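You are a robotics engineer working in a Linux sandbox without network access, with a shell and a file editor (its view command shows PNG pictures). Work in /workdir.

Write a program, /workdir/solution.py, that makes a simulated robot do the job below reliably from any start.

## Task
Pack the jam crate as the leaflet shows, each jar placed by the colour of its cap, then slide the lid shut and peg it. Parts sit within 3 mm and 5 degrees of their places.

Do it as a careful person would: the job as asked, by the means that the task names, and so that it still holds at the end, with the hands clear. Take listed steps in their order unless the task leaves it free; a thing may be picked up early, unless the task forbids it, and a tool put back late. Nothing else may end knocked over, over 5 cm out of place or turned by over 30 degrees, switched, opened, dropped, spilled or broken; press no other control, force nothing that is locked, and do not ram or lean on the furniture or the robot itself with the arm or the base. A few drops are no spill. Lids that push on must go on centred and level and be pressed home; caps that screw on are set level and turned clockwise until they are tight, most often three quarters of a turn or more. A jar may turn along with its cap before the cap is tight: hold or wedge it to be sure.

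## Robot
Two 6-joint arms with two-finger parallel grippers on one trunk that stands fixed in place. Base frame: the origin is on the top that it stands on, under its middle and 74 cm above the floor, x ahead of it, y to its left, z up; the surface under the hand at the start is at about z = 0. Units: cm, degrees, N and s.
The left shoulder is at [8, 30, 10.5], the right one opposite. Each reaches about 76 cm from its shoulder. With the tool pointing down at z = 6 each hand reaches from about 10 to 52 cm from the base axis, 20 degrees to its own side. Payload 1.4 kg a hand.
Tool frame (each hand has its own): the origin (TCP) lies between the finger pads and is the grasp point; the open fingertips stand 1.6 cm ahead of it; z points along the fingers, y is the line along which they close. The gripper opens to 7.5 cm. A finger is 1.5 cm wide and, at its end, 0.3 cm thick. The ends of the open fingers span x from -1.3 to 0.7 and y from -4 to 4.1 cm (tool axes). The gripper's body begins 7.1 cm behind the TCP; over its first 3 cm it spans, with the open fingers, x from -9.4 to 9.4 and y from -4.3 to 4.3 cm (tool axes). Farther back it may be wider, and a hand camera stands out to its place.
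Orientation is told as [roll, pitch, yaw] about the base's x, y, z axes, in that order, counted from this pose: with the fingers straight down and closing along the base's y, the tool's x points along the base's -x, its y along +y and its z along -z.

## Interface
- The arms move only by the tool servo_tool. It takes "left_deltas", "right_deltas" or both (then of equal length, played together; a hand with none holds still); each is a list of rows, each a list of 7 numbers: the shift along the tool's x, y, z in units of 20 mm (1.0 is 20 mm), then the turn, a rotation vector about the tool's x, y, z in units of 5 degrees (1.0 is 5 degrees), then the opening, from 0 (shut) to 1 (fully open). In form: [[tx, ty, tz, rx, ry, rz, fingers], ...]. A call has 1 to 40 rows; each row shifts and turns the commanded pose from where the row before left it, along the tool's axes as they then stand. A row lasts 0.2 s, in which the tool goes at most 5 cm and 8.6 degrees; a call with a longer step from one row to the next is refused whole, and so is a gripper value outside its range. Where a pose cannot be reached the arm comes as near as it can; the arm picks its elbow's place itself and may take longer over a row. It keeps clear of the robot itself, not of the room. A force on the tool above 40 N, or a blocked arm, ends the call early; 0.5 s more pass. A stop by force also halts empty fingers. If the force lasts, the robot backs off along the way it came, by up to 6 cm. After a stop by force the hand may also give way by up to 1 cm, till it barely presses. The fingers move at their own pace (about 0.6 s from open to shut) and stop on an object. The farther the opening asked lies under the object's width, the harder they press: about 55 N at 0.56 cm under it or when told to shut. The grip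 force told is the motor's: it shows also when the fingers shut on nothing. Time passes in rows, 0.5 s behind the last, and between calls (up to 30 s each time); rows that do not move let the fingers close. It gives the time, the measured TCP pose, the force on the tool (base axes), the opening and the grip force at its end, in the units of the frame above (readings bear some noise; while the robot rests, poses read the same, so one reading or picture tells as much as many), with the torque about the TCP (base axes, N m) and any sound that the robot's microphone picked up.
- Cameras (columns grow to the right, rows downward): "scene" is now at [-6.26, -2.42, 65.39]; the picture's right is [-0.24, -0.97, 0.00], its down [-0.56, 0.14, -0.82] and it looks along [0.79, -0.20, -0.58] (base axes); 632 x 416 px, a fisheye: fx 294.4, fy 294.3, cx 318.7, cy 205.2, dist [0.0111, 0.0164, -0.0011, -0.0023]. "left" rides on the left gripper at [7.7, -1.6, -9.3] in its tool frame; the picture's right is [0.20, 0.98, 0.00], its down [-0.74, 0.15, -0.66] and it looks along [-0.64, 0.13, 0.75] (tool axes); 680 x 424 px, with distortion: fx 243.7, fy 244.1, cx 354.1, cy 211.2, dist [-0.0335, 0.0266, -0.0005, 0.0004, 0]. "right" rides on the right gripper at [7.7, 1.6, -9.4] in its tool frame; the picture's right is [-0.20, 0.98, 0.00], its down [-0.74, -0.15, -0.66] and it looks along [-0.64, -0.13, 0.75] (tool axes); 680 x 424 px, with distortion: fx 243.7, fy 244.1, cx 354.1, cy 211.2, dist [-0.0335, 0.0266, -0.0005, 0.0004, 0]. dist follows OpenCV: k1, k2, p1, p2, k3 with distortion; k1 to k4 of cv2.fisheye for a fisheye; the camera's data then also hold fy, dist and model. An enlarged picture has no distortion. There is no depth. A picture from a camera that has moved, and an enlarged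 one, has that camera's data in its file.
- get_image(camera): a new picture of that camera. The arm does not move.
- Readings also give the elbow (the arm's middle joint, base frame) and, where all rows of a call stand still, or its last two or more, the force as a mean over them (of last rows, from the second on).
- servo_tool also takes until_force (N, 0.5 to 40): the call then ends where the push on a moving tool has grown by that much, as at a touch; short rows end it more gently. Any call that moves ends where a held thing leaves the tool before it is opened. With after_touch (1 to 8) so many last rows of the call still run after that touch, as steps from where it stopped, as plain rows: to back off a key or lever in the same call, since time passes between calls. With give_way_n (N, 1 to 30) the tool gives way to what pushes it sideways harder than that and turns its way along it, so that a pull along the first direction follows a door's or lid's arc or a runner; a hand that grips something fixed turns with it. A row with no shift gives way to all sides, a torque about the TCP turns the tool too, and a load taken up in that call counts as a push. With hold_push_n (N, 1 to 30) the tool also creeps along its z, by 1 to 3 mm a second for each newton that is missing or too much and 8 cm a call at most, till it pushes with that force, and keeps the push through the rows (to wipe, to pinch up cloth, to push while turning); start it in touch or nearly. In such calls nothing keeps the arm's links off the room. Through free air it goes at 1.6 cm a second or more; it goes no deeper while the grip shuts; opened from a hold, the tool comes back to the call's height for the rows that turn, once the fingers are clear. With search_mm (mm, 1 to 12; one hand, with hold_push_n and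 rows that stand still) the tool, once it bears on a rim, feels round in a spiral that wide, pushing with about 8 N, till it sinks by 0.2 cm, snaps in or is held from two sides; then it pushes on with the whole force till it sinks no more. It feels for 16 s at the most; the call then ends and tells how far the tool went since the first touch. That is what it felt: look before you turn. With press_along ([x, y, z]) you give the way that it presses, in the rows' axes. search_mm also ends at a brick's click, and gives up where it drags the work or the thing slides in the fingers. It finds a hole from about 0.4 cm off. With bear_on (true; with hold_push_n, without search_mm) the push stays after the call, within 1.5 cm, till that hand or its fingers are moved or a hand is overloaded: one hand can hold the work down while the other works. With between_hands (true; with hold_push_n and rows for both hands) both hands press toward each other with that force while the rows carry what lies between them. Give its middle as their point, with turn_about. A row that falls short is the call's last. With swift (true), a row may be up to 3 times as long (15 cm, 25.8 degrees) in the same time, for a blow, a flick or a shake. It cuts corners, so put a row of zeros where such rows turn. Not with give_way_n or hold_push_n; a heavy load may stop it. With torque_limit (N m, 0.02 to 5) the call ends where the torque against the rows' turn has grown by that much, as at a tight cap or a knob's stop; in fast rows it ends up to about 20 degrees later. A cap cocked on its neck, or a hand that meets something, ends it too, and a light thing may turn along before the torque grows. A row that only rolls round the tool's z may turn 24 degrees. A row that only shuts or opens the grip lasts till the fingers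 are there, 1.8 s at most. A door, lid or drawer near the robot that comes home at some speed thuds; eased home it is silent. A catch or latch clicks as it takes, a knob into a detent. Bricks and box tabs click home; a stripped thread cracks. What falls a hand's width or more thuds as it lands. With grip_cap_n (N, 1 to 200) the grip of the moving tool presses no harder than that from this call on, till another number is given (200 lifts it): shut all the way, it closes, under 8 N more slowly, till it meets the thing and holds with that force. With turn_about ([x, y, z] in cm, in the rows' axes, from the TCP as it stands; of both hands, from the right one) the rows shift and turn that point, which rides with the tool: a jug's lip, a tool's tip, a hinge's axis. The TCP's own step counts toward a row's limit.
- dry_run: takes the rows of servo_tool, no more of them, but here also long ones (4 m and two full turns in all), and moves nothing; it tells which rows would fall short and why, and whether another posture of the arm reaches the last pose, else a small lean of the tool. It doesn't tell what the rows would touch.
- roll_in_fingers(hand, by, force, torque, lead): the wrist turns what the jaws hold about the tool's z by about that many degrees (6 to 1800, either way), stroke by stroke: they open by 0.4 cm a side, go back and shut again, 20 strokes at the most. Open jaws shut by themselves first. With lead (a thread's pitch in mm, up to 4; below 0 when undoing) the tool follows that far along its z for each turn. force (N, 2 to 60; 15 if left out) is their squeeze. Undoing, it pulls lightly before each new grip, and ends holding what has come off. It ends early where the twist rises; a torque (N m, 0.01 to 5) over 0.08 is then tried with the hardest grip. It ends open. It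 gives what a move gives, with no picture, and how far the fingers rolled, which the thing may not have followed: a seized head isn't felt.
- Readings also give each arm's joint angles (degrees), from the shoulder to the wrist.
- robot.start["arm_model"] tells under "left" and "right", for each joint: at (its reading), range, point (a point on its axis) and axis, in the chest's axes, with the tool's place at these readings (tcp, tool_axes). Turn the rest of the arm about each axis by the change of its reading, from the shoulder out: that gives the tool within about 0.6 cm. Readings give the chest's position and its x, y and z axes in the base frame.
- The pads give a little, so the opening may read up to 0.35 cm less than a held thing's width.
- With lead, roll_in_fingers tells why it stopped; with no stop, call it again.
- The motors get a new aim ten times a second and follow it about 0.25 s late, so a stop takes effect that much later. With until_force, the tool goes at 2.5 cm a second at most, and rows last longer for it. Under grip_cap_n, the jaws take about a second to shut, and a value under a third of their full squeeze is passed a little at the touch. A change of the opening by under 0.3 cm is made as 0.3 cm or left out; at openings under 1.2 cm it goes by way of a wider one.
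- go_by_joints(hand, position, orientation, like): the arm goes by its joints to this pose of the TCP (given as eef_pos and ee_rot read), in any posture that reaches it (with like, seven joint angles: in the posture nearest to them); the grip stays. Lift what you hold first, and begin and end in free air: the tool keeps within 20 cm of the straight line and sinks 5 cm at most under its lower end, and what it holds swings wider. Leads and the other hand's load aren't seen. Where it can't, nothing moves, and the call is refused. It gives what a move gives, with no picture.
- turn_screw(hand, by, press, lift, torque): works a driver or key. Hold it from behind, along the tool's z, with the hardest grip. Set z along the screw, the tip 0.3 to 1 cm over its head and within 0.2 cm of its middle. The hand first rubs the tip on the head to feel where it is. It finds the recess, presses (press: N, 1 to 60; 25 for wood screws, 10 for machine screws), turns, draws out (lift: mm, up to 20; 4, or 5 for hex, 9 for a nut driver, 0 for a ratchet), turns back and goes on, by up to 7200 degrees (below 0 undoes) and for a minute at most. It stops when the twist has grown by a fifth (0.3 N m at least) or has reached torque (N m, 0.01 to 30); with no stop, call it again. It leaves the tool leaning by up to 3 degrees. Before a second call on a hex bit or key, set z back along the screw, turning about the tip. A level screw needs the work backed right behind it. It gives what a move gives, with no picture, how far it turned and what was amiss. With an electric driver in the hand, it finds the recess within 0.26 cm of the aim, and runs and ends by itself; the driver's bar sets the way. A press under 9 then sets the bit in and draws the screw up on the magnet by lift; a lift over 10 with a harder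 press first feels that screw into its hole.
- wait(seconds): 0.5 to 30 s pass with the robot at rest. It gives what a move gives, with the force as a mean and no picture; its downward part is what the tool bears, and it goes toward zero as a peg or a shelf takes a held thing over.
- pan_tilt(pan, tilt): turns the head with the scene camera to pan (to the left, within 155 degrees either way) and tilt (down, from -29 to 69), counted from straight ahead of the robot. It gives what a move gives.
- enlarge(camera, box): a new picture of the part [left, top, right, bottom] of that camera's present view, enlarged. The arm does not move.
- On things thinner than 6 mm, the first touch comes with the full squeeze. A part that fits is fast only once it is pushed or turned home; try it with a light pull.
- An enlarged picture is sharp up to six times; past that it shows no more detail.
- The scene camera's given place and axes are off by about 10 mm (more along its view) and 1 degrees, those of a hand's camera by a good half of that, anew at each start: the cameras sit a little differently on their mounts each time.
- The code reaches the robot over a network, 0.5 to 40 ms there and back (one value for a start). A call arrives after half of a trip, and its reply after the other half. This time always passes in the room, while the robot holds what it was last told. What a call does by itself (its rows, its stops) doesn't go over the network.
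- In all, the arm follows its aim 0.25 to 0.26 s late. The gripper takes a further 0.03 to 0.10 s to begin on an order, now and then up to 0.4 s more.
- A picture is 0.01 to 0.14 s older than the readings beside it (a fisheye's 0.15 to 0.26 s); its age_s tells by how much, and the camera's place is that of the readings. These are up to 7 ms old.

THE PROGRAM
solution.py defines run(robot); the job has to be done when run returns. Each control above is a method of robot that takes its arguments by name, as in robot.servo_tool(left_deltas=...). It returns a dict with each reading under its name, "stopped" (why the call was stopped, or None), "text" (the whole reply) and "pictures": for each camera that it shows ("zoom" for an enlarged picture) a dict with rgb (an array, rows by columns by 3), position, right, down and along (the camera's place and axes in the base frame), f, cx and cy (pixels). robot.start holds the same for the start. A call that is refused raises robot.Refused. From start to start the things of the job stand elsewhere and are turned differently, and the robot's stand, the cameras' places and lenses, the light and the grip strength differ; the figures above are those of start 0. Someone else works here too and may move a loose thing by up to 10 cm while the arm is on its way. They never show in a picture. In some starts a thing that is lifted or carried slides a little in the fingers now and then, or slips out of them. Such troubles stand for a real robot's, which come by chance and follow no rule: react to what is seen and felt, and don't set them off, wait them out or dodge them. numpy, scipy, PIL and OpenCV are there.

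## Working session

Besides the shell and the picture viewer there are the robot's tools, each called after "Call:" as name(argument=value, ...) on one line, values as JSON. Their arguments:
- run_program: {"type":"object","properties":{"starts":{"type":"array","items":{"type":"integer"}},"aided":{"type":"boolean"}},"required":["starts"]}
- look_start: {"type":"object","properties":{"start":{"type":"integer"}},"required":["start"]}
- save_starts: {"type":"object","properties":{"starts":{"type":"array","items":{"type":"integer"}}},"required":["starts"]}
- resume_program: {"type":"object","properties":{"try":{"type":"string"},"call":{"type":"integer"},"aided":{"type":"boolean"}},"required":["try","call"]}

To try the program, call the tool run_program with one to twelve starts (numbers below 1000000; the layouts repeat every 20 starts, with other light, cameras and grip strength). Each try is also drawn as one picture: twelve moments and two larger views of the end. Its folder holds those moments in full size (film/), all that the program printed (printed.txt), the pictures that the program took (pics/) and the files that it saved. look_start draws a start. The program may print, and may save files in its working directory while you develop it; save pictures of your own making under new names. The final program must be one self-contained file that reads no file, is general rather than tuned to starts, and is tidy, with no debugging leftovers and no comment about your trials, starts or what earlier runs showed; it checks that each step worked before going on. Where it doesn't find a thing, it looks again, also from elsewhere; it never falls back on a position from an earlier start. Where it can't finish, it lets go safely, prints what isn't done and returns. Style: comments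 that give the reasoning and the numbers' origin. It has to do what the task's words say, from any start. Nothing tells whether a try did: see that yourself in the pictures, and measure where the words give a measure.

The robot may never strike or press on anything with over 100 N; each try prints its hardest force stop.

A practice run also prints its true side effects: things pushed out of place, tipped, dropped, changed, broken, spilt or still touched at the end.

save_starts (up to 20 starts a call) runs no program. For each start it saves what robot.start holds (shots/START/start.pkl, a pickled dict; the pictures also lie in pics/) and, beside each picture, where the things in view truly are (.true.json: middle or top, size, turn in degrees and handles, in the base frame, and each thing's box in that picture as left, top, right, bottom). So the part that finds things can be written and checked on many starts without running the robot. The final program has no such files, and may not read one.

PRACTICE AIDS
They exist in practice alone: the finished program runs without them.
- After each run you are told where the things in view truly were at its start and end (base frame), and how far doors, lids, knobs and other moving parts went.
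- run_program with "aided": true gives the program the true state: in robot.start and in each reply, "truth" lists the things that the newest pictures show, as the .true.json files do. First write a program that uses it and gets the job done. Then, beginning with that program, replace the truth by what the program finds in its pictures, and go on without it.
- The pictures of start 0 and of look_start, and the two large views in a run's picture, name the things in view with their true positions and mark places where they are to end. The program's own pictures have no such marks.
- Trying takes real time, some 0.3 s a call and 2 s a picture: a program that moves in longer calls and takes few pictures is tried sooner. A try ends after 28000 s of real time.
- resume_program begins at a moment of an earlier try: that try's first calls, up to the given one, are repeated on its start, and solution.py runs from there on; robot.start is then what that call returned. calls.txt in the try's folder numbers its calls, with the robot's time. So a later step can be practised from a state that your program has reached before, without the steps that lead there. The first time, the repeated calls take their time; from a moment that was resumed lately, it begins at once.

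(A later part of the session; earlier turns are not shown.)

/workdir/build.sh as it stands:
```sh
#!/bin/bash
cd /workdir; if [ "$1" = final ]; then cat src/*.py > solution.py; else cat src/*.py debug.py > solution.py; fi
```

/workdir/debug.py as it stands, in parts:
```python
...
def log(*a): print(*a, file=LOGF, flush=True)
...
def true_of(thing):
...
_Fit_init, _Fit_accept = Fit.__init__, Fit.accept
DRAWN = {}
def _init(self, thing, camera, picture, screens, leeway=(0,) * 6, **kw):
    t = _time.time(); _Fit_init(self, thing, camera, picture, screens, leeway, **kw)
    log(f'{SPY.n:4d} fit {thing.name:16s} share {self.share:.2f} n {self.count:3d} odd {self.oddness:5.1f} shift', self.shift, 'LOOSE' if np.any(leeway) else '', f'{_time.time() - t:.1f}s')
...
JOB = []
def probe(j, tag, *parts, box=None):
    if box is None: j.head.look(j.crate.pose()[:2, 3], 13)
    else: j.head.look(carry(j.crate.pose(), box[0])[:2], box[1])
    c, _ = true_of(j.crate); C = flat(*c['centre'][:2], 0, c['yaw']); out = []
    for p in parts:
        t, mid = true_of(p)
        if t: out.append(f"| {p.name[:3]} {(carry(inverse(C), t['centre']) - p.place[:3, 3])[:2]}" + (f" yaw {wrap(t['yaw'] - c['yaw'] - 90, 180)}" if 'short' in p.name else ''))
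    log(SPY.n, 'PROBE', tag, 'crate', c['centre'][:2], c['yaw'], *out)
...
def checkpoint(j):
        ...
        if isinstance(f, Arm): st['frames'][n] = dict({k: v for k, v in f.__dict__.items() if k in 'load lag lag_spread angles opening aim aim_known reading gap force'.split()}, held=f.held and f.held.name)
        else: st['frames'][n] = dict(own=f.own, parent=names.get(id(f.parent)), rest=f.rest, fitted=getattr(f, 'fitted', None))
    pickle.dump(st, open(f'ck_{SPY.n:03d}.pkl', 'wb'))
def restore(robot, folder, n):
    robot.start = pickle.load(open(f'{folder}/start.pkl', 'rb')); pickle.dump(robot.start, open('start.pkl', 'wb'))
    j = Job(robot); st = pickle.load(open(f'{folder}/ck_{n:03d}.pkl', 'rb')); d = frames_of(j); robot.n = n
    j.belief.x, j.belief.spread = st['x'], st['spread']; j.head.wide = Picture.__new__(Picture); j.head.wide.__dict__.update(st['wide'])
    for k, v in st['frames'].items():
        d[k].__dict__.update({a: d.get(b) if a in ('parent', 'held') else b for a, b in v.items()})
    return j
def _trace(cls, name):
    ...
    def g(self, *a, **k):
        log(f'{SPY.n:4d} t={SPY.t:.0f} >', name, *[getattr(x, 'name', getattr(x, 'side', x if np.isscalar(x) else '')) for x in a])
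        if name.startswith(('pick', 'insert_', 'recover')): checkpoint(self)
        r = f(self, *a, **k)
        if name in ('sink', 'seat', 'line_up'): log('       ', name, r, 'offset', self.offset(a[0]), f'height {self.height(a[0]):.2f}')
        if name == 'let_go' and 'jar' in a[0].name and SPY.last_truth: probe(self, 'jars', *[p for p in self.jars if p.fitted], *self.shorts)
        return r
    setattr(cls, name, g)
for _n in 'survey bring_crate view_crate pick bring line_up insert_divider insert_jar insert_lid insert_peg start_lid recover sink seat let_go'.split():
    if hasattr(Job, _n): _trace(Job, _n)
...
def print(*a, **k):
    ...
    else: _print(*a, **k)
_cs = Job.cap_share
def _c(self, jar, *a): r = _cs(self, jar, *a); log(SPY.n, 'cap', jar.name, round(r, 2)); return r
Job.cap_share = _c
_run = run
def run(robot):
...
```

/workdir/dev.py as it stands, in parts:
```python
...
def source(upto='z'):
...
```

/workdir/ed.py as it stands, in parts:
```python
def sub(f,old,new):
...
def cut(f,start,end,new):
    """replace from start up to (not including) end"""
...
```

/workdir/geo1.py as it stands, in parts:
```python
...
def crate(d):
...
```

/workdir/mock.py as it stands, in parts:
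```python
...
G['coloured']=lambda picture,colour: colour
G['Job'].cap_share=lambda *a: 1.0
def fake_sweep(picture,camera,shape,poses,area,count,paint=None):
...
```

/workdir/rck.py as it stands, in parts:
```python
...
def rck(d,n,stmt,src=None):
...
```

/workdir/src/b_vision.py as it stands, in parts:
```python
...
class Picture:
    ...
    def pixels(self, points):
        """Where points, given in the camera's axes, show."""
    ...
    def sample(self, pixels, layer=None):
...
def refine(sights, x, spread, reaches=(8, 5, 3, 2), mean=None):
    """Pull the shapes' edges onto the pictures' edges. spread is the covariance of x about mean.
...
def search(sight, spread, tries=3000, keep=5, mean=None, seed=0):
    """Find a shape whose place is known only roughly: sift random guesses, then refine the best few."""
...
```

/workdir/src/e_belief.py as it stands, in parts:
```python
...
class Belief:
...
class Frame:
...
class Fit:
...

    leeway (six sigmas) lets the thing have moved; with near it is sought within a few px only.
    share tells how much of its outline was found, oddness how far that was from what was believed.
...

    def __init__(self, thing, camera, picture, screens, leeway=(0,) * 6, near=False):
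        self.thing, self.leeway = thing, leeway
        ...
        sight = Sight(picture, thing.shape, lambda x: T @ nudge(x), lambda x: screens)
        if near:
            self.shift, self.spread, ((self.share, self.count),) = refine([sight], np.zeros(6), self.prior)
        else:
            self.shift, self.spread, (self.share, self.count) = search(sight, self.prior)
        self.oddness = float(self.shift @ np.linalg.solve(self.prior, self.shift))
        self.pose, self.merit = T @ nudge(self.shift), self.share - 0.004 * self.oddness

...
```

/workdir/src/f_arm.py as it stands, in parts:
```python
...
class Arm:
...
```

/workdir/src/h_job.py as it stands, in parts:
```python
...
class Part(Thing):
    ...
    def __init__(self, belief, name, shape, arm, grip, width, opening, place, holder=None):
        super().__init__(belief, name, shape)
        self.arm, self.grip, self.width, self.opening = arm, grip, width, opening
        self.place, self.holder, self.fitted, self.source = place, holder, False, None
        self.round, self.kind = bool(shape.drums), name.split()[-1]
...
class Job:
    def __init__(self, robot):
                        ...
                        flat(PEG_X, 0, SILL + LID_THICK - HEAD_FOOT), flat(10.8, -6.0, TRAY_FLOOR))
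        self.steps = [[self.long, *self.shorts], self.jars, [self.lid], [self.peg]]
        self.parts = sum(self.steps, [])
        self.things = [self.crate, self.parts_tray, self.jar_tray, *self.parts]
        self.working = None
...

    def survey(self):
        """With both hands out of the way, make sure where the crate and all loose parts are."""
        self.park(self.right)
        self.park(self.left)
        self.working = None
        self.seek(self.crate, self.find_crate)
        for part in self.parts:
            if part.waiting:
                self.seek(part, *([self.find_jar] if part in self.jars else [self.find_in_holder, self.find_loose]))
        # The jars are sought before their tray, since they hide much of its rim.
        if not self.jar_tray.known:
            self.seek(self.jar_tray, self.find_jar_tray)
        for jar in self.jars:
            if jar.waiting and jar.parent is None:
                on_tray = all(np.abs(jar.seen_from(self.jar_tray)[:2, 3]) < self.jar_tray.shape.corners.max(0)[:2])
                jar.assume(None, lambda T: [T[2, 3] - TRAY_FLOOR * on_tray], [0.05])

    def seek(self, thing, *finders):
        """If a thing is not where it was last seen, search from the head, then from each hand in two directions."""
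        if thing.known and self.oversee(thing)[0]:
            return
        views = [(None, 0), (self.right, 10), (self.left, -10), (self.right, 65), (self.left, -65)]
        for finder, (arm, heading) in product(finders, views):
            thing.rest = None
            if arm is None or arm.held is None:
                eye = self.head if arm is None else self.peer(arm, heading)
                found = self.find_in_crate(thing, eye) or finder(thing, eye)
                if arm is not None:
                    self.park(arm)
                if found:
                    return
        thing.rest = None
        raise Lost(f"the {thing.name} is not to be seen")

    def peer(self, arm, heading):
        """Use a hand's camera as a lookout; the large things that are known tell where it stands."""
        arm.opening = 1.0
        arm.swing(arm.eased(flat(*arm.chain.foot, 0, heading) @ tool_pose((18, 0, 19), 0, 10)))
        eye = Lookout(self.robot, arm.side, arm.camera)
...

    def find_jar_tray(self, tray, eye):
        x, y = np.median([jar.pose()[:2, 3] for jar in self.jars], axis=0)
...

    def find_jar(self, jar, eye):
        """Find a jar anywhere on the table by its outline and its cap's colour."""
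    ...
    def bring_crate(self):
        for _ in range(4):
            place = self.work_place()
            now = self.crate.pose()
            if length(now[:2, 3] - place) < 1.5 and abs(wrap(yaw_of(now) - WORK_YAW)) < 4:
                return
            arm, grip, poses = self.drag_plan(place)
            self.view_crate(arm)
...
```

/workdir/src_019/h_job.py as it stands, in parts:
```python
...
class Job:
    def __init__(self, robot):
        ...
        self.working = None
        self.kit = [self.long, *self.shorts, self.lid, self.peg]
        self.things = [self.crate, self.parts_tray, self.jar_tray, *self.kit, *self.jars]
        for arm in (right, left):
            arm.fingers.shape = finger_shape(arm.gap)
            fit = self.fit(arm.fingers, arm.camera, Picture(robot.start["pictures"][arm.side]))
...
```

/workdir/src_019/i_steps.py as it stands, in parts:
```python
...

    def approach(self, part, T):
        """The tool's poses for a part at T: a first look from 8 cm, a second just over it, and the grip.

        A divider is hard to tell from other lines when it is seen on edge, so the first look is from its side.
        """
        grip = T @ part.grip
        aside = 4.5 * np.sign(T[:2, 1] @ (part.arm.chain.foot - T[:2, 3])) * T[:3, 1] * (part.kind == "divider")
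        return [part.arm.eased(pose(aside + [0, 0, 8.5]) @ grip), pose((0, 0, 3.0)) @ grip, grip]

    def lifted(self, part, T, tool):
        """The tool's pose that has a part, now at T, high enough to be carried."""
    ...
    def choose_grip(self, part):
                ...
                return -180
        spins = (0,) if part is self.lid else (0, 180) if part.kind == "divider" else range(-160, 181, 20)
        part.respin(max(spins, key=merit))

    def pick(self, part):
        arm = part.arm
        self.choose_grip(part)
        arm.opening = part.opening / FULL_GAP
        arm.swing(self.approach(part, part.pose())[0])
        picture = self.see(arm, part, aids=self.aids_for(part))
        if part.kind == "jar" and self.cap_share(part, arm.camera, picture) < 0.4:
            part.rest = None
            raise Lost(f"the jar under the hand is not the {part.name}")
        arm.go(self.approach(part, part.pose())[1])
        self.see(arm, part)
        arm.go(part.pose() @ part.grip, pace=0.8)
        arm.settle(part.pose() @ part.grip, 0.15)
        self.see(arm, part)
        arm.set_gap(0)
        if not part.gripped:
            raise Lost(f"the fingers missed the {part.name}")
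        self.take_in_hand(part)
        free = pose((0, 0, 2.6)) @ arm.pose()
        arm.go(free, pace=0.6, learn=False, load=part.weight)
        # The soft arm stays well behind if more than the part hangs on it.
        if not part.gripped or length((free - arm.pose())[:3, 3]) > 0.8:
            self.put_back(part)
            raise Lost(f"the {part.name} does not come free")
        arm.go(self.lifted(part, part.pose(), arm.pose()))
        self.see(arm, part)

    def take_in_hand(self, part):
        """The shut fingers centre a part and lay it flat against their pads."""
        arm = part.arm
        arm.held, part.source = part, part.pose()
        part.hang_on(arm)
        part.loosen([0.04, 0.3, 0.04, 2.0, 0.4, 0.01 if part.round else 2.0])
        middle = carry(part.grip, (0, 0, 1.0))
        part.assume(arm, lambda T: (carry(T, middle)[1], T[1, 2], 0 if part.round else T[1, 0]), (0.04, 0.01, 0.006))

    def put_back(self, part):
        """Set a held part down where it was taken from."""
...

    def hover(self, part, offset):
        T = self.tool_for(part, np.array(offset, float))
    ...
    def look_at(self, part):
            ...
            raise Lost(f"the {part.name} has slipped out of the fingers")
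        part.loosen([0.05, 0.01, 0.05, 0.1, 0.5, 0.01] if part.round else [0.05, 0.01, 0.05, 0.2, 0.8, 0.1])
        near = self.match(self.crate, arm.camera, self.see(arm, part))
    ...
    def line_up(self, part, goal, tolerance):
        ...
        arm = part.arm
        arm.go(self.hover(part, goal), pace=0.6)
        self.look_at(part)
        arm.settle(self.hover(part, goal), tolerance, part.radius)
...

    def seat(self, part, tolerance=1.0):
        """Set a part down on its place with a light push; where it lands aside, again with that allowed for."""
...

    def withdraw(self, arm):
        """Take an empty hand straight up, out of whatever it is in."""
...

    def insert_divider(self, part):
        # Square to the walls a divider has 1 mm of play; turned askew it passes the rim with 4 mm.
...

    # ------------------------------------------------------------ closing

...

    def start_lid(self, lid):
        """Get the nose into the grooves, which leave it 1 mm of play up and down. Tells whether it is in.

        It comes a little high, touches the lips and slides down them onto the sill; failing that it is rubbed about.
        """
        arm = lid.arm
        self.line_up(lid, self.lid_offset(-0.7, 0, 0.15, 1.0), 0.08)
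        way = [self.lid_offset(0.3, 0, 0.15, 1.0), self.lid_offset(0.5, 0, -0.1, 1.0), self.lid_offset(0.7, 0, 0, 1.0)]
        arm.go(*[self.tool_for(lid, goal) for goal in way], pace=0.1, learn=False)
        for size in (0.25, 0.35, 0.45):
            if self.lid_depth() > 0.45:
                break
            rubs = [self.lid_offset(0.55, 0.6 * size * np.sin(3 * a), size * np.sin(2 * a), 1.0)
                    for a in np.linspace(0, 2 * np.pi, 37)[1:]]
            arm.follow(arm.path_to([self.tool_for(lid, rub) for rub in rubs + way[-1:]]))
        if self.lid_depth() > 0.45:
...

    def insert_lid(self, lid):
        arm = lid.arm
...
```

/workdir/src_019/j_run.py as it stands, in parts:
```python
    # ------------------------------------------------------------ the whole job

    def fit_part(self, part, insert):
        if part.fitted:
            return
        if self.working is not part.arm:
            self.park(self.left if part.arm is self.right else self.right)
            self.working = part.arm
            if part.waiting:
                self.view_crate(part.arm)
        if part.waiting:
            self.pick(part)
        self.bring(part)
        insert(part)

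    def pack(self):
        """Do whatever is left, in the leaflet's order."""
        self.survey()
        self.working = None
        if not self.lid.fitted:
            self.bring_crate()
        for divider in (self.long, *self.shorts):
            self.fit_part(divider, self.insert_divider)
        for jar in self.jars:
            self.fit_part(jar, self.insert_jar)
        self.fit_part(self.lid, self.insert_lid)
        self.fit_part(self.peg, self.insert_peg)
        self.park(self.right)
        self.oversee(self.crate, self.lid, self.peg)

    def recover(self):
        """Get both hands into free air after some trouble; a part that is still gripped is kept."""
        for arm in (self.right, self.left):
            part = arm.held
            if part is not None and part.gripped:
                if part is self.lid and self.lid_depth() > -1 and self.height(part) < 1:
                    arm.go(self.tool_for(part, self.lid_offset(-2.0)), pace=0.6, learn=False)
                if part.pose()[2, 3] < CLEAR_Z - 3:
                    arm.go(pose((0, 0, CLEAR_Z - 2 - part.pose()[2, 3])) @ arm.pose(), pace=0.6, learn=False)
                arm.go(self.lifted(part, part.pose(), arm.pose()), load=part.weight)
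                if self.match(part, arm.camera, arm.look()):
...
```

```bash
cd /workdir && python3 - <<'E'
from ed import *
cut('src/h_job.py','    def survey(self):','    def peer(self','''    def survey(self):
        """With both hands out of the way, make sure where the crate and all loose parts are."""
        self.park(self.right)
        self.park(self.left)
        self.working = None
        self.seek(self.crate, self.find_crate)
        kit, jars = ([part for part in parts if part.waiting] for parts in (self.kit, self.jars))
        if kit:
            self.seek(self.parts_tray, self.find_parts_tray)
        for part in kit:
            self.seek(part, self.find_in_crate, self.find_in_holder, self.find_lid)
        # The jars are sought before their tray, since they hide much of its rim.
        for jar in jars:
            self.seek(jar, self.find_in_crate, self.find_jar)
        if not self.jar_tray.known:
            self.seek(self.jar_tray, self.find_jar_tray)
        for jar in jars:
            if jar.parent is None:
                on_tray = all(np.abs(jar.seen_from(self.jar_tray)[:2, 3]) < self.jar_tray.shape.corners.max(0)[:2])
                jar.assume(None, lambda T: [T[2, 3] - TRAY_FLOOR * on_tray], [0.05])

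    def seek(self, thing, *finders):
        """If a thing is not where it was last seen, search from the head, then from each hand in two directions."""
        if thing.known and self.oversee(thing)[0]:
            return
        for arm, heading in (None, 0), (self.right, 10), (self.left, -10), (self.right, 65), (self.left, -65):
            if arm is None or arm.held is None:
                thing.rest = None
                eye = self.head if arm is None else self.peer(arm, heading)
                found = any(finder(thing, eye) for finder in finders)
                if arm is not None:
                    self.park(arm)
                if found:
                    return
        thing.rest = None
        raise Lost(f"the {thing.name} is not to be seen")

''')
cut('src/h_job.py','    def find_jar_tray','    def find_jar(self','''    def find_parts_tray(self, tray, eye):
        """It is sought together with the parts that stand in its holders, first on the right."""
        rim, untouched = tray.shape, [part for part in self.kit if part.source is None]
        for part in untouched:
            part.rest = None
        tray.shape = joined([(rim, np.eye(4))] + [(part.shape, part.holder) for part in untouched])
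        try:
            found = any(self.find(tray, eye, area, least=0.6) for area in ((20, 44, -40, -10), TABLE))
        finally:
            tray.shape = rim
        for part in untouched:
            part.put(tray, part.holder, IN_HOLDER)
        return found

    def find_jar_tray(self, tray, eye):
        x, y = np.median([jar.pose()[:2, 3] for jar in self.jars], axis=0)
        return self.find(tray, eye, (x - 6, x + 6, y - 6, y + 6), least=0.6)

    def find_in_crate(self, part, eye):
        """A part that the hand has had may be in its place; the lid may be anywhere along its grooves."""
        if part.source is None:
            return False
        shifts = range(18) if part is self.lid else [0]
        picture = self.close_up(eye, self.crate, margin=1.5 + max(shifts) / 2)
        self.choose(part, eye, picture, self.crate, [flat(x, 0) @ part.place for x in shifts], PLAY[part.kind])
        return (self.cap_fits(part, eye.camera, picture) and self.fit(part, eye.camera, picture).share > 0.75
                and self.match(part, eye.camera, picture))

    def find_in_holder(self, part, eye):
        part.put(self.parts_tray, part.holder, IN_HOLDER)
        return self.match(part, eye.camera, self.close_up(eye, part))

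    def find_lid(self, part, eye):
        """A lid that lies about, perhaps on the edge of something, can still be taken by its handle."""
        return part is self.lid and self.find(part, eye, TABLE, [1, 1, 0.8, 4, 4, 3], 1.0, 0.75)

''')
sub('src/h_job.py','''        self.steps = [[self.long, *self.shorts], self.jars, [self.lid], [self.peg]]
        self.parts = sum(self.steps, [])
''','''        self.kit = [self.long, *self.shorts, self.lid, self.peg]
        self.steps = [[self.long, *self.shorts], self.jars, [self.lid], [self.peg]]
        self.parts = sum(self.steps, [])
''')
sub('src/h_job.py','''        for _ in range(4):
            place = self.work_place()
            now = self.crate.pose()
            if length(now[:2, 3] - place) < 1.5 and abs(wrap(yaw_of(now) - WORK_YAW)) < 4:
                return
''','''        """Drag the crate to its work pose by one wall. Once packing has begun it may stand twice as far off."""
        slack = 2 if self.long.fitted else 1
        for _ in range(4):
            place = self.work_place()
            now = self.crate.pose()
            if length(now[:2, 3] - place) < 1.5 * slack and abs(wrap(yaw_of(now) - WORK_YAW)) < 4 * slack:
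                return
''')

# ---- steps
cut('src/i_steps.py','    def approach(','    def lifted(','''    def approach(self, part, T):
        """The tool's poses for a part at T: a first look from 8 cm, a second just over it, and the grip.

        A divider is hard to tell from other lines when it is seen on edge, so the first look is from its side.
        """
        arm, grip = part.arm, T @ part.grip
        aside = 4.5 * np.sign(T[:2, 1] @ (arm.chain.foot - T[:2, 3])) * T[:3, 1] * (part.kind == "divider")
        return [arm.eased(pose(aside + [0, 0, 8.5]) @ grip), arm.eased(pose((0, 0, 3.0)) @ grip), grip]

''')
cut('src/i_steps.py','        spins = (0,) if','    def put_back','''        spins = (0,) if part is self.lid else (0, 180) if part.kind == "divider" else range(-160, 181, 20)
        part.respin(max(spins, key=merit))

    def grasp(self, part):
        arm, inside = part.arm, self.entered(part)
        if part in self.jars:
            part.plan_grip(inside)
        self.change_to(part.arm)
        arm = part.arm
        if inside:
            part.respin(-self.offset(part)[5] * part.round)
        else:
            self.choose_grip(part)
        arm.opening = part.opening / FULL_GAP
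        first = self.approach(part, part.pose())[0]
        arm.swing(arm.eased(pose((0, 0, max(0, 15.5 - first[2, 3]) * inside)) @ first))
        picture = self.see(arm, part, aids=[self.crate] if inside else self.aids_for(part))
        if not self.cap_fits(part, arm.camera, picture):
            part.rest = None
            raise Lost(f"the jar under the hand is not the {part.name}")
        arm.go(self.approach(part, part.pose())[1])
        self.see(arm, part, aids=[self.crate] * inside)
        arm.go(part.pose() @ part.grip, pace=0.8)
        arm.settle(part.pose() @ part.grip, 0.15)
        self.see(arm, part)
        arm.set_gap(0)
        if not part.gripped:
            raise Lost(f"the fingers missed the {part.name}")
        # The shut fingers centre a part and lay it flat against their pads.
        arm.held, part.source = part, part.pose()
        part.hang_on(arm)
        part.loosen([0.04, 0.3, 0.04, 2.0, 0.4, 0.01 if part.round else 2.0])
        part.assume(arm, lambda T: (carry(T, part.pivot)[1], T[1, 2], 0 if part.round else T[1, 0]), (0.04, 0.01, 0.006))

    def lift(self, part):
        arm = part.arm
        free = pose((0, 0, 2.6)) @ arm.pose()
        arm.go(free, pace=0.6, learn=False, load=part.weight)
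        # The soft arm stays well behind if more than the part hangs on it.
        if part.gripped and length((free - arm.pose())[:3, 3]) > 0.8:
            self.put_back(part)
            raise Lost(f"the {part.name} does not come free")
        arm.go(self.lifted(part, part.pose(), arm.pose()))
        self.see(arm, part)

''')
sub('src/i_steps.py','''        arm, inside = part.arm, self.entered(part)
''','''        inside = self.entered(part)
''')
sub('src/i_steps.py','''    def hover(self''','''    def entered(self, part):
        """Whether a part is all but in its place, or the lid's nose in the grooves."""
        offset = self.offset(part)
        return bool(length(offset[1:3]) < 1 and (self.lid_depth() > 1.1 if part is self.lid else abs(offset[0]) < 1))

    def misfit(self, part):
        """How far a part is off its place, as a share of the 3 mm and 5 degrees that are allowed."""
        offset = self.offset(part)
        return max(length(offset[:3]) / 0.3, length(offset[3:5 if part.round else 6]) / 5)

    def hover(self''')
sub('src/i_steps.py',"part.loosen([0.05, 0.01, 0.05, 0.1, 0.5, 0.01] if part.round else [0.05, 0.01, 0.05, 0.2, 0.8, 0.1])","part.loosen(CREPT)")
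sub('src/i_steps.py',"        arm.go(self.hover(part, goal), pace=0.6)\n","        arm.go(self.hover(part, goal), pace=0.6, load=part.weight)\n")
cut('src/i_steps.py','    def seat(','    def withdraw','''    def seat(self, part):
        """Set a part down on its place with a light push. A jar has room to land aside, and then is set down
        again with that allowed for."""
        arm, aside = part.arm, np.zeros(6)
        for attempt in range(3):
            if attempt:
                aside[:2] -= 0.7 * self.offset(part)[:2]
                arm.go(self.tool_for(part, aside + [0, 0, 0.6, 0, 0, 0]), pace=0.5, learn=False)
            for push in (0.15, 1.0):
                arm.go(self.tool_for(part, aside - [0, 0, push, 0, 0, 0]), pace=0.5, learn=False)
                if self.offset(part)[2] < 0.4:
                    break
            else:
                raise Trouble(f"the {part.name} does not go down")
            if part not in self.jars:
                break
            self.look_at(part)
            if length(self.offset(part)[:2]) < 0.14:
                break
        arm.follow([arm.angles] * 3, load=0.0)

    def let_go(self, part):
        arm = part.arm
        arm.set_gap(part.release)
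        arm.held = None
        part.put(self.crate, part.place, PLAY[part.kind])
        self.crate.loosen(NUDGED)
        self.withdraw(arm)
        self.see(arm, self.crate, part)
        part.fitted = True

''')
cut('src/i_steps.py','    def insert_divider','    # ------------------------------------------------------------ closing','''    def start_divider(self, part):
        # Square to the walls a divider has 1 mm of play; turned askew it passes the rim with 4 mm.
        skew = 16 if part is self.long else 20
        skew = max(skew, -skew, key=lambda angle: part.arm.room(self.hover(part, (0, 0, RIM, 0, 0, angle))))
        self.enter(part, RIM - FLOOR, 0.2, (0, 0, 0, 0, 0, skew))
        edge = GUIDE_TOP - FLOOR if part is self.long else DIVIDER_TALL
        part.arm.go(self.hover(part, (0, 0, edge + 0.7, 0, 0, skew)), pace=0.5, learn=False)
        if part is self.long:
            self.enter(part, edge, 0.08, sway=(0, 0.25, 1.3))
        else:
            self.enter(part, edge, 0.15, sway=(0.25, 0, 0))
            part.arm.go(self.hover(part, (0, 0, DIVIDER_TALL / 2, 0, 0, 0)), pace=0.5, learn=False)

    def start_jar(self, jar):
        """Past the rim it keeps 2.5 mm more from the walls than in its cell."""
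        self.enter(jar, RIM - FLOOR, 0.2, (*-0.25 * np.sign(jar.place[:2, 3].round()), 0, 0, 0, 0))
        self.enter(jar, DIVIDER_TALL, 0.15)

    def start_peg(self, peg):
        self.enter(peg, HEAD_FOOT, 0.06)

''')
sub('src/i_steps.py','    def start_lid(self, lid):','    def try_grooves(self, lid):')
cut('src/i_steps.py','    def insert_lid',None,'''    def start_lid(self, lid):
        if not any(self.try_grooves(lid) for _ in range(6)):
            raise Trouble("the lid does not enter its grooves")

    def slide_shut(self, lid):
        """Push the lid along in stages, each aimed anew, and at last 4 mm beyond its stop: that is about 4 N."""
        for depth in (6, 12, 18.5, 2 * LID_X + 0.4):
            if depth > self.lid_depth():
                lid.arm.go(self.tool_for(lid, self.lid_offset(depth)), pace=0.6, learn=False, load=0.0)
                self.crate.loosen(NUDGED)
                self.look_at(lid)
        if self.lid_depth() < 2 * LID_X - 0.5:
            raise Trouble("the lid sticks")

''')
sub('src/h_job.py',"self.arm, self.grip, self.width, self.opening = arm, grip, width, opening","self.arm, self.grip, self.width, self.opening, self.release = arm, grip, width, opening, opening")
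open('/workdir/src/j_run.py','w').write('''    # ------------------------------------------------------------ the whole job

    def change_to(self, arm):
        """Only one arm at a time is over the table. A look at the crate tells how its readings are off."""
        if self.working is not arm:
            self.park(self.left if arm is self.right else self.right)
            self.working = arm
            if arm.held is None:
                self.view_crate(arm)

    def fit_part(self, part):
        """Take a part from wherever it is, or is held, to its place."""
        if part.waiting:
            self.grasp(part)
            if not self.entered(part):
                self.lift(part)
        self.change_to(part.arm)
        if not self.entered(part):
            self.bring(part)
            {"divider": self.start_divider, "jar": self.start_jar, "lid": self.start_lid, "peg": self.start_peg}[part.kind](part)
        if part is self.lid:
            self.slide_shut(part)
        else:
            if part in self.jars:
                self.line_up(part, (0, 0, 0.7, 0, 0, 0), 0.1)
            self.seat(part)
        self.let_go(part)

    def inspect(self, parts):
        """Measure fitted parts afresh from the head, to about 0.5 mm; neighbours and fingers may have pushed them."""
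        self.park(self.right)
        self.park(self.left)
        for part in parts:
            part.put(self.crate, part.place, PLAY[part.kind])
        crate_seen, *seen = self.oversee(self.crate, *parts)
        if not crate_seen:
            raise Lost("the crate is not where it should be")
        for part in [part for part, there in zip(parts, seen) if there is False]:
            part.fitted, part.rest = False, None
            raise Lost(f"the {part.name} is not in its place")

    def pack(self):
        """Do whatever is left, in the leaflet's order. A step ends when its parts sit within 0.7 of what is allowed."""
        self.survey()
        if not self.lid.fitted and self.lid.parent is not self.crate:
            self.bring_crate()
        while self.steps:
            parts = self.steps[0]
            for part in parts:
                if not part.fitted:
                    self.fit_part(part)
            self.inspect(parts)
            worst = max(parts, key=lambda part: self.misfit(part) * (part.resets < 3))
            if self.misfit(worst) > 0.7 and worst.resets < 3:
                worst.fitted, worst.resets = False, worst.resets + 1
            else:
                self.steps.pop(0)

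    def recover(self):
        """Get both hands into free air after some trouble; a part that is still gripped is kept."""
        for arm in (self.right, self.left):
            part = arm.held
            if part is not None and part.gripped:
                if part is self.lid and self.lid_depth() > -1 and self.height(part) < 1:
                    arm.go(self.tool_for(part, self.lid_offset(-2.0)), pace=0.6, learn=False)
                if part.pose()[2, 3] < CLEAR_Z - 3:
                    arm.go(pose((0, 0, CLEAR_Z - 2 - part.pose()[2, 3])) @ arm.pose(), pace=0.6, learn=False)
                arm.go(self.lifted(part, part.pose(), arm.pose()), load=part.weight)
                part.loosen(part.slide)
                if self.match(part, arm.camera, arm.look()):
                    continue
                self.put_back(part)
            elif part is not None:
                arm.held, part.parent, part.rest = None, None, None
            if self.crate.parent is arm:
                self.set_crate_down()
            if arm.opening == 0:
                arm.set_gap(arm.gap + 0.8)
            if arm.pose()[2, 3] < 14:
                self.withdraw(arm)
            # What was learnt about this arm may rest on a thing that had been moved.
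            self.belief.fade(arm.parts, 0.0, arm.ERRORS)

    def give_up(self):
        """Set down what is held and take both hands clear."""
        self.recover()
        for arm in (self.right, self.left):
            if arm.held is not None:
                self.put_back(arm.held)
            self.park(arm)

    def undone(self):
        return [part.name for part in self.parts
                if not part.fitted or not part.known or self.misfit(part) > 1]


def run(robot):
    """Work on after any trouble, till four in a row have brought no further part into its place."""
    job = Job(robot)
    troubles, best = 0, 0
    while job.steps and troubles < 4:
        try:
            if troubles:
                job.recover()
            job.pack()
        except (Trouble, robot.Refused) as trouble:
            print("Trouble:", trouble)
            fitted = sum(part.fitted for part in job.parts)
            troubles, best = (1, fitted) if fitted > best else (troubles + 1, best)
    if job.steps:
        try:
            job.give_up()
        except (Trouble, robot.Refused) as trouble:
            print("Trouble:", trouble)
    undone = job.undone()
    print("Not done: " + ", ".join(undone) if undone else "The crate is packed, shut and pegged.")
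''')
sub('src/h_job.py',"self.place, self.holder, self.fitted, self.source = place, holder, False, None","self.place, self.holder = place, holder\n        self.fitted, self.source, self.resets = False, None, 0")

# ---- debug
sub('debug.py',"def _init(self, thing, camera, picture, screens, leeway=(0,) * 6, **kw):\n    t = _time.time(); _Fit_init(self, thing, camera, picture, screens, leeway, **kw)","def _init(self, thing, camera, picture, screens, leeway=(0,) * 6):\n    t = _time.time(); _Fit_init(self, thing, camera, picture, screens, leeway)")
sub('debug.py',"else: st['frames'][n] = dict(own=f.own, parent=names.get(id(f.parent)), rest=f.rest, fitted=getattr(f, 'fitted', None))",
 "else: st['frames'][n] = dict({k: v for k, v in f.__dict__.items() if k in 'own rest fitted source resets grip place opening release'.split()}, parent=names.get(id(f.parent)), **({'arm': f.arm.side} if isinstance(f, Part) else {}))\n    st['working'], st['steps'] = j.working and j.working.side, len(j.steps)")
sub('debug.py',"    j = Job(robot); st =","""    class Stub:
        start = robot.start
        pan_tilt = wait = lambda s, **k: None
        def get_image(s, camera): return s.start
    j = Job(Stub()); j.robot = j.head.robot = j.left.robot = j.right.robot = robot; st =""")
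sub('debug.py',"if a in ('parent', 'held') else b for a, b in v.items()})\n","if a in ('parent', 'held', 'arm') else b for a, b in v.items()})\n    j.working, j.steps = d.get(st.get('working')), j.steps[4 - st.get('steps', 4):]\n")
sub('debug.py',"('pick', 'insert_', 'recover')","('fit_part', 'bring', 'recover', 'inspect')")
sub('debug.py',"        if name == 'let_go' and 'jar' in a[0].name and SPY.last_truth: probe(self, 'jars', *[p for p in self.jars if p.fitted], *self.shorts)\n",
"""        if name == 'inspect':
            log(SPY.n, 'INSPECT', *[f'| {p.name[:3]} {self.offset(p)[:2]} {self.misfit(p):.2f}' for p in a[0]])
            if SPY.last_truth: probe(self, 'true', *a[0])
""")
cut('debug.py',"    if box is None: j.head.look","    c, _ = true_of(j.crate); C","")
sub('debug.py',"def probe(j, tag, *parts, box=None):","def probe(j, tag, *parts):")
sub('debug.py',"(carry(inverse(C), t['centre']) - p.place[:3, 3])[:2]}","(carry(inverse(C), t['centre']) - carry(p.place, (p.shape.corners.min(0) + p.shape.corners.max(0)) / 2))[:2 if 'jar' in p.name else 3]}")
sub('debug.py',"'survey bring_crate view_crate pick bring line_up insert_divider insert_jar insert_lid insert_peg start_lid recover sink seat let_go'","'survey seek peer bring_crate view_crate fit_part grasp lift bring line_up try_grooves slide_shut inspect recover give_up sink seat let_go'")
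cut('debug.py',"_cs = Job.cap_share","_run = run","""_cs = Job.cap_fits
def _c(self, jar, camera, picture):
    if jar in self.jars: log(SPY.n, 'cap', jar.name, round(float(picture.sample(picture.pixels(carry(jar.seen_from(camera), CAP_DISC))[None], coloured(picture, jar.colour)).mean()), 2))
    return _cs(self, jar, camera, picture)
Job.cap_fits = _c
""")
sub('src/e_belief.py',"leeway (six sigmas) lets the thing have moved; with near it is sought within a few px only.","leeway (six sigmas) lets the thing have moved.")
sub('src/e_belief.py',"screens, leeway=(0,) * 6, near=False):","screens, leeway):")
sub('src/e_belief.py','''        if near:
            self.shift, self.spread, ((self.share, self.count),) = refine([sight], np.zeros(6), self.prior)
        else:
            self.shift, self.spread, (self.share, self.count) = search(sight, self.prior)
''','''        self.shift, self.spread, (self.share, self.count) = search(sight, self.prior)
''')
sub('mock.py',"G['Job'].cap_share=lambda *a: 1.0","G['Job'].cap_fits=lambda *a: True")
E
cat > ev.sh <<'E'
#!/bin/bash
# ev.sh RUN : notable events of each try
for d in /workdir/runs/$1*; do echo "== $(basename $d)"; grep -h 'PRINT\|MOVED\|STOPPED\|TEXT\|sink False\|real time\|> peer' $d/log.txt | sed -e 's/  */ /g' -e 's/\[ /[/g' -e 's/ \]/]/g' | cut -c1-200 | head -${2:-14}; grep -h 'PROBE.*red\|INSPECT.*red' $d/log.txt | sed -e 's/  */ /g' -e 's/\[ /[/g' -e 's/ \]/]/g' -e 's/PROBE true crate[^|]*/TRUE/' | tail -${3:-2}; done
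E
./build.sh && timeout 500 python3 mock.py 0 4 16 18
```

```text
400 The crate is packed, shut and pegged.
layout 0 robot time 389 calls 210 pics 190 cpu 17
400 The crate is packed, shut and pegged.
layout 4 robot time 398 calls 210 pics 190 cpu 16
415 The crate is packed, shut and pegged.
layout 16 robot time 424 calls 220 pics 195 cpu 17
400 The crate is packed, shut and pegged.
layout 18 robot time 387 calls 210 pics 190 cpu 17
```

```bash
cd /workdir && python3 - <<'E'
from ed import *
sub('src/i_steps.py','''        first = self.approach(part, part.pose())[0]
        arm.swing(arm.eased(pose((0, 0, max(0, 15.5 - first[2, 3]) * inside)) @ first))
''','''        arm.swing(self.approach(part, part.pose())[0])
''')
sub('src/i_steps.py','''        # The soft arm stays well behind if more than the part hangs on it.
        if part.gripped and length(''','''        self.check_grip(part)
        # The soft arm stays well behind if more than the part hangs on it.
        if length(''')
sub('src/i_steps.py','''    def lift(self, part):''','''    def check_grip(self, part):
        if not part.gripped:
            raise Lost(f"the {part.name} has slipped out of the fingers")

    def lift(self, part):''')
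sub('src/i_steps.py','''        if not part.gripped:
            raise Lost(f"the {part.name} has slipped out of the fingers")
        part.loosen(CREPT)''','''        self.check_grip(part)
        part.loosen(CREPT)''')
sub('src/j_run.py',"if not self.lid.fitted and self.lid.parent is not self.crate:","if self.lid.parent is not self.crate:")
E
./build.sh && timeout 500 python3 mock.py 3
```

```text
400 The crate is packed, shut and pegged.
layout 3 robot time 399 calls 210 pics 190 cpu 15
```

Call:
run_program(starts=[33,37,38,39], aided=true)

```text
start 33: the program ran to its end; ended at 710 s after 537 calls; force stops 0; side effects: none; picture: runs/020_start33/film.png
truly, at the start (base frame, cm): jam crate middle [33.8, 3.4, 4.5], turned -91.0 degrees; long divider middle [43.8, -25.6, 3.0], turned -96.0 degrees; short divider middle [39.0, -18.3, 3.0], turned -96.0 degrees; short divider middle [37.7, -31.8, 3.0], turned -96.0 degrees; strawberry jam jar middle [33.0, 21.6, 3.8], turned -125.0 degrees; quince jam jar middle [41.8, 30.4, 3.8], turned -111.0 degrees; plum jam jar middle [24.2, 21.6, 3.8], turned -97.0 degrees; gooseberry jam jar middle [41.8, 21.6, 3.8], turned -83.0 degrees; apricot jam jar middle [24.2, 30.4, 3.8], turned -69.0 degrees; blueberry jam jar middle [33.0, 30.4, 3.8], turned -55.0 degrees; sliding lid middle [28.1, -21.8, 3.0], turned -96.0 degrees; lid peg middle [26.3, -34.7, 2.3], turned -96.0 degrees; green tray middle [33.0, 26.0, 0.8], turned -90.0 degrees; green tray middle [33.4, -24.6, 1.1], turned -96.0 degrees; yellow t-shirt middle [43.7, 53.6, 3.4], its own corners (two of the hem, then the upper outer ends) [[43.7, 46.7, 0.2], [43.7, 52.4, 0.1], [53.0, 56.5, 0.1], [35.5, 47.7, 0.5]], the middle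 of its top edge [44.2, 62.7, 0.2], 21% lying open; jam crate leaflet middle [60.0, 6.0, 13.3], turned -90.0 degrees
truly, at the end (base frame, cm): jam crate middle [23.9, 3.1, 4.5], turned -91.0 degrees; long divider middle [24.0, 3.1, 3.2], turned -91.0 degrees; short divider middle [24.1, 6.2, 3.2], turned 179.0 degrees; short divider middle [24.0, 0.1, 3.2], turned -180.0 degrees; strawberry jam jar middle [27.1, 9.2, 4.0], turned 80.0 degrees; quince jam jar middle [26.9, 3.0, 4.0], turned -111.0 degrees; plum jam jar middle [26.8, -3.0, 4.0], turned -98.0 degrees; gooseberry jam jar middle [21.1, 9.2, 4.0], turned -11.0 degrees; apricot jam jar middle [21.0, 3.1, 4.0], turned -30.0 degrees; blueberry jam jar middle [21.0, -3.0, 4.0], turned -57.0 degrees; sliding lid middle [23.9, 2.4, 9.0], turned -91.0 degrees; lid peg middle [23.8, -6.6, 8.3], turned -73.0 degrees; green tray middle [33.0, 26.0, 0.8], turned -90.0 degrees; green tray middle [33.3, -24.6, 1.1], turned -96.0 degrees; yellow t-shirt middle [43.7, 53.6, 3.4], its own corners (two of the hem, then the upper outer ends) [[43.7, 46.7, 0.2], [43.7, 52.4, 0.1], [53.0, 56.5, 0.1], [35.5, 47.7, 0.5]], the middle of its top edge [44.2, 62.7, 0.2], 21% lying open
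299 Trouble: the left arm stopped: stopped in row 5 (left hand): the held thing left the tool; the commanded pose is now the measured one
537 The crate is packed, shut and pegged.

start 37: the program ran to its end; ended at 505 s after 434 calls; force stops 0; side effects: none; picture: runs/020_start37/film.png
truly, at the start (base frame, cm): jam crate middle [33.7, 2.3, 4.5], turned -99.0 degrees; long divider middle [44.0, -25.0, 3.0], turned -90.0 degrees; short divider middle [38.5, -18.2, 3.0], turned -90.0 degrees; short divider middle [38.5, -31.8, 3.0], turned -90.0 degrees; strawberry jam jar middle [33.0, 21.6, 3.8], turned -125.0 degrees; quince jam jar middle [41.8, 30.4, 3.8], turned -111.0 degrees; plum jam jar middle [24.2, 21.6, 3.8], turned -97.0 degrees; gooseberry jam jar middle [41.8, 21.6, 3.8], turned -83.0 degrees; apricot jam jar middle [24.2, 30.4, 3.8], turned -69.0 degrees; blueberry jam jar middle [33.0, 30.4, 3.8], turned -55.0 degrees; sliding lid middle [28.0, -22.8, 3.0], turned -90.0 degrees; green tray middle [33.0, 26.0, 0.8], turned -90.0 degrees; green tray middle [33.5, -25.0, 1.1], turned -90.0 degrees; yellow t-shirt middle [43.7, 53.6, 3.4], its own corners (two of the hem, then the upper outer ends) [[43.7, 46.7, 0.2], [43.7, 52.4, 0.1], [53.0, 56.5, 0.1], [35.5, 47.7, 0.5]], the middle of its top edge [44.2, 62.7, 0.2], 21% lying open; jam crate leaflet middle [58.2, 4.9, 13.3], turned -90.0 degrees
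truly, at the end (base frame, cm): jam crate middle [22.9, 2.1, 4.5], turned -92.0 degrees; long divider middle [22.9, 2.0, 3.2], turned -92.0 degrees; short divider middle [23.0, 5.2, 3.2], turned 179.0 degrees; short divider middle [22.8, -1.1, 3.2], turned 6.0 degrees; strawberry jam jar middle [26.1, 8.2, 4.0], turned 98.0 degrees; quince jam jar middle [26.1, 2.2, 4.0], turned -115.0 degrees; plum jam jar middle [25.8, -3.9, 4.0], turned -102.0 degrees; gooseberry jam jar middle [20.2, 8.3, 4.0], turned -11.0 degrees; apricot jam jar middle [24.2, 30.4, 3.8], turned -69.0 degrees; blueberry jam jar middle [19.9, 0.8, 8.8], turned -5.0 degrees; sliding lid middle [28.0, -22.8, 3.0], turned -90.0 degrees; lid peg middle [27.5, -35.8, 2.3], turned -90.0 degrees; green tray middle [33.0, 26.0, 0.8], turned -90.0 degrees; green tray middle [33.5, -25.0, 1.1], turned -90.0 degrees; yellow t-shirt middle [43.7, 53.6, 3.4], its own corners (two of the hem, then the upper outer ends) [[43.7, 46.7, 0.2], [43.7, 52.4, 0.1], [53.0, 56.5, 0.1], [35.5, 47.7, 0.5]], the middle of its top edge [44.2, 62.7, 0.2], 21% lying open
320 Trouble: the left arm stopped: stopped in row 23 (left hand): the held thing left the tool; the commanded pose is now the measured one
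360 Trouble: the blue jar is not to be seen
397 Trouble: the blue jar is not to be seen
434 Trouble: the blue jar is not to be seen
434 Not done: blue jar, orange jar, lid, peg

start 38: the program ran to its end; ended at 652 s after 498 calls; force stops 0; side effects: none; picture: runs/020_start38/film.png
truly, at the start (base frame, cm): jam crate middle [23.5, -1.9, 4.5], turned -178.0 degrees; long divider middle [39.0, -30.0, 3.0], turned -90.0 degrees; short divider middle [33.5, -23.2, 3.0], turned -90.0 degrees; short divider middle [33.5, -36.8, 3.0], turned -90.0 degrees; strawberry jam jar middle [28.0, 16.6, 3.8], turned -125.0 degrees; quince jam jar middle [36.8, 25.4, 3.8], turned -111.0 degrees; plum jam jar middle [19.2, 16.6, 3.8], turned -97.0 degrees; gooseberry jam jar middle [36.8, 16.6, 3.8], turned -83.0 degrees; apricot jam jar middle [19.2, 25.4, 3.8], turned -69.0 degrees; blueberry jam jar middle [28.0, 25.4, 3.8], turned -55.0 degrees; sliding lid middle [23.0, -27.8, 3.0], turned -90.0 degrees; green tray middle [28.5, -30.0, 1.1], turned -90.0 degrees; green tray middle [28.0, 21.0, 0.8], turned -90.0 degrees; yellow t-shirt middle [38.7, 48.6, 3.4], its own corners (two of the hem, then the upper outer ends) [[38.7, 41.7, 0.2], [38.7, 47.4, 0.1], [48.0, 51.5, 0.1], [30.5, 42.7, 0.5]], the middle of its top edge [39.2, 57.7, 0.2], 21% lying open; jam crate leaflet middle [54.8, 0.0, 13.3], turned -89.0 degrees
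truly, at the end (base frame, cm): jam crate middle [23.5, -2.2, 4.5], turned -92.0 degrees; long divider middle [23.5, -2.2, 3.2], turned -92.0 degrees; short divider middle [23.6, 0.9, 3.2], turned 178.0 degrees; short divider middle [23.5, -5.2, 3.2], turned -1.0 degrees; strawberry jam jar middle [26.7, 3.8, 4.0], turned 99.0 degrees; quince jam jar middle [26.6, -2.3, 4.0], turned -112.0 degrees; plum jam jar middle [26.4, -8.3, 4.0], turned -99.0 degrees; gooseberry jam jar middle [20.7, 4.0, 4.0], turned 151.0 degrees; apricot jam jar middle [20.6, -2.2, 4.0], turned -91.0 degrees; blueberry jam jar middle [20.1, -8.3, 4.0], turned -55.0 degrees; sliding lid middle [23.5, -2.9, 9.0], turned -92.0 degrees; lid peg middle [23.2, -12.1, 8.3], turned -58.0 degrees; green tray middle [28.5, -30.0, 1.1], turned -90.0 degrees; yellow t-shirt middle [38.7, 48.6, 3.4], its own corners (two of the hem, then the upper outer ends) [[38.7, 41.7, 0.2], [38.7, 47.4, 0.1], [48.0, 51.5, 0.1], [30.5, 42.7, 0.5]], the middle of its top edge [39.2, 57.7, 0.2], 21% lying open; green tray middle [28.0, 21.0, 0.8], turned -90.0 degrees
442 Trouble: the peg does not go down
455 Trouble: the peg does not go down
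474 Trouble: the peg does not go down
498 The crate is packed, shut and pegged.

start 39: the program ran to its end; ended at 668 s after 514 calls; force stops 0; side effects: none; picture: runs/020_start39/film.png
truly, at the start (base frame, cm): jam crate middle [28.3, 2.0, 4.5], turned 177.0 degrees; long divider middle [44.0, -25.0, 3.0], turned -90.0 degrees; short divider middle [38.5, -18.2, 3.0], turned -90.0 degrees; short divider middle [38.5, -31.8, 3.0], turned -90.0 degrees; strawberry jam jar middle [33.9, 21.7, 3.8], turned -127.0 degrees; quince jam jar middle [42.9, 30.3, 3.8], turned -113.0 degrees; plum jam jar middle [25.1, 22.0, 3.8], turned -99.0 degrees; gooseberry jam jar middle [42.7, 21.5, 3.8], turned -85.0 degrees; apricot jam jar middle [25.3, 30.8, 3.8], turned -71.0 degrees; blueberry jam jar middle [34.1, 30.5, 3.8], turned -57.0 degrees; sliding lid middle [28.0, -22.8, 3.0], turned -90.0 degrees; lid peg middle [27.5, -35.8, 2.3], turned -90.0 degrees; green tray middle [34.0, 26.1, 0.8], turned -92.0 degrees; green tray middle [33.5, -25.0, 1.1], turned -90.0 degrees; yellow t-shirt middle [43.7, 53.6, 3.4], its own corners (two of the hem, then the upper outer ends) [[43.7, 46.7, 0.2], [43.7, 52.4, 0.1], [53.0, 56.5, 0.1], [35.5, 47.7, 0.5]], the middle of its top edge [44.2, 62.7, 0.2], 21% lying open; jam crate leaflet middle [60.0, -2.3, 13.3], turned -91.0 degrees
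truly, at the end (base frame, cm): jam crate middle [23.8, 2.5, 4.5], turned -91.0 degrees; long divider middle [23.9, 2.5, 3.2], turned -91.0 degrees; short divider middle [23.9, 5.6, 3.2], turned 179.0 degrees; short divider middle [23.8, -0.5, 3.2], turned 179.0 degrees; strawberry jam jar middle [27.0, 8.6, 4.0], turned 56.0 degrees; quince jam jar middle [26.9, 2.4, 4.0], turned -114.0 degrees; plum jam jar middle [26.8, -3.6, 4.0], turned -102.0 degrees; gooseberry jam jar middle [20.9, 8.7, 4.0], turned -11.0 degrees; apricot jam jar middle [20.9, 2.5, 4.0], turned -33.0 degrees; blueberry jam jar middle [20.8, -3.5, 4.0], turned -57.0 degrees; sliding lid middle [23.8, 1.1, 9.0], turned -91.0 degrees; lid peg middle [27.6, -35.9, 2.3], turned -97.0 degrees; green tray middle [33.6, -25.0, 1.1], turned -90.0 degrees; green tray middle [34.0, 26.1, 0.8], turned -92.0 degrees; yellow t-shirt middle [43.7, 53.6, 3.4], its own corners (two of the hem, then the upper outer ends) [[43.7, 46.7, 0.2], [43.7, 52.4, 0.1], [53.0, 56.5, 0.1], [35.5, 47.7, 0.5]], the middle of its top edge [44.2, 62.7, 0.2], 21% lying open
333 Trouble: the left arm stopped: stopped in row 5 (left hand): the held thing left the tool; the commanded pose is now the measured one
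456 Trouble: the peg does not go down
473 Trouble: the peg does not go down
488 Trouble: the peg does not go down
505 Trouble: the peg does not go down
514 Not done: peg
```

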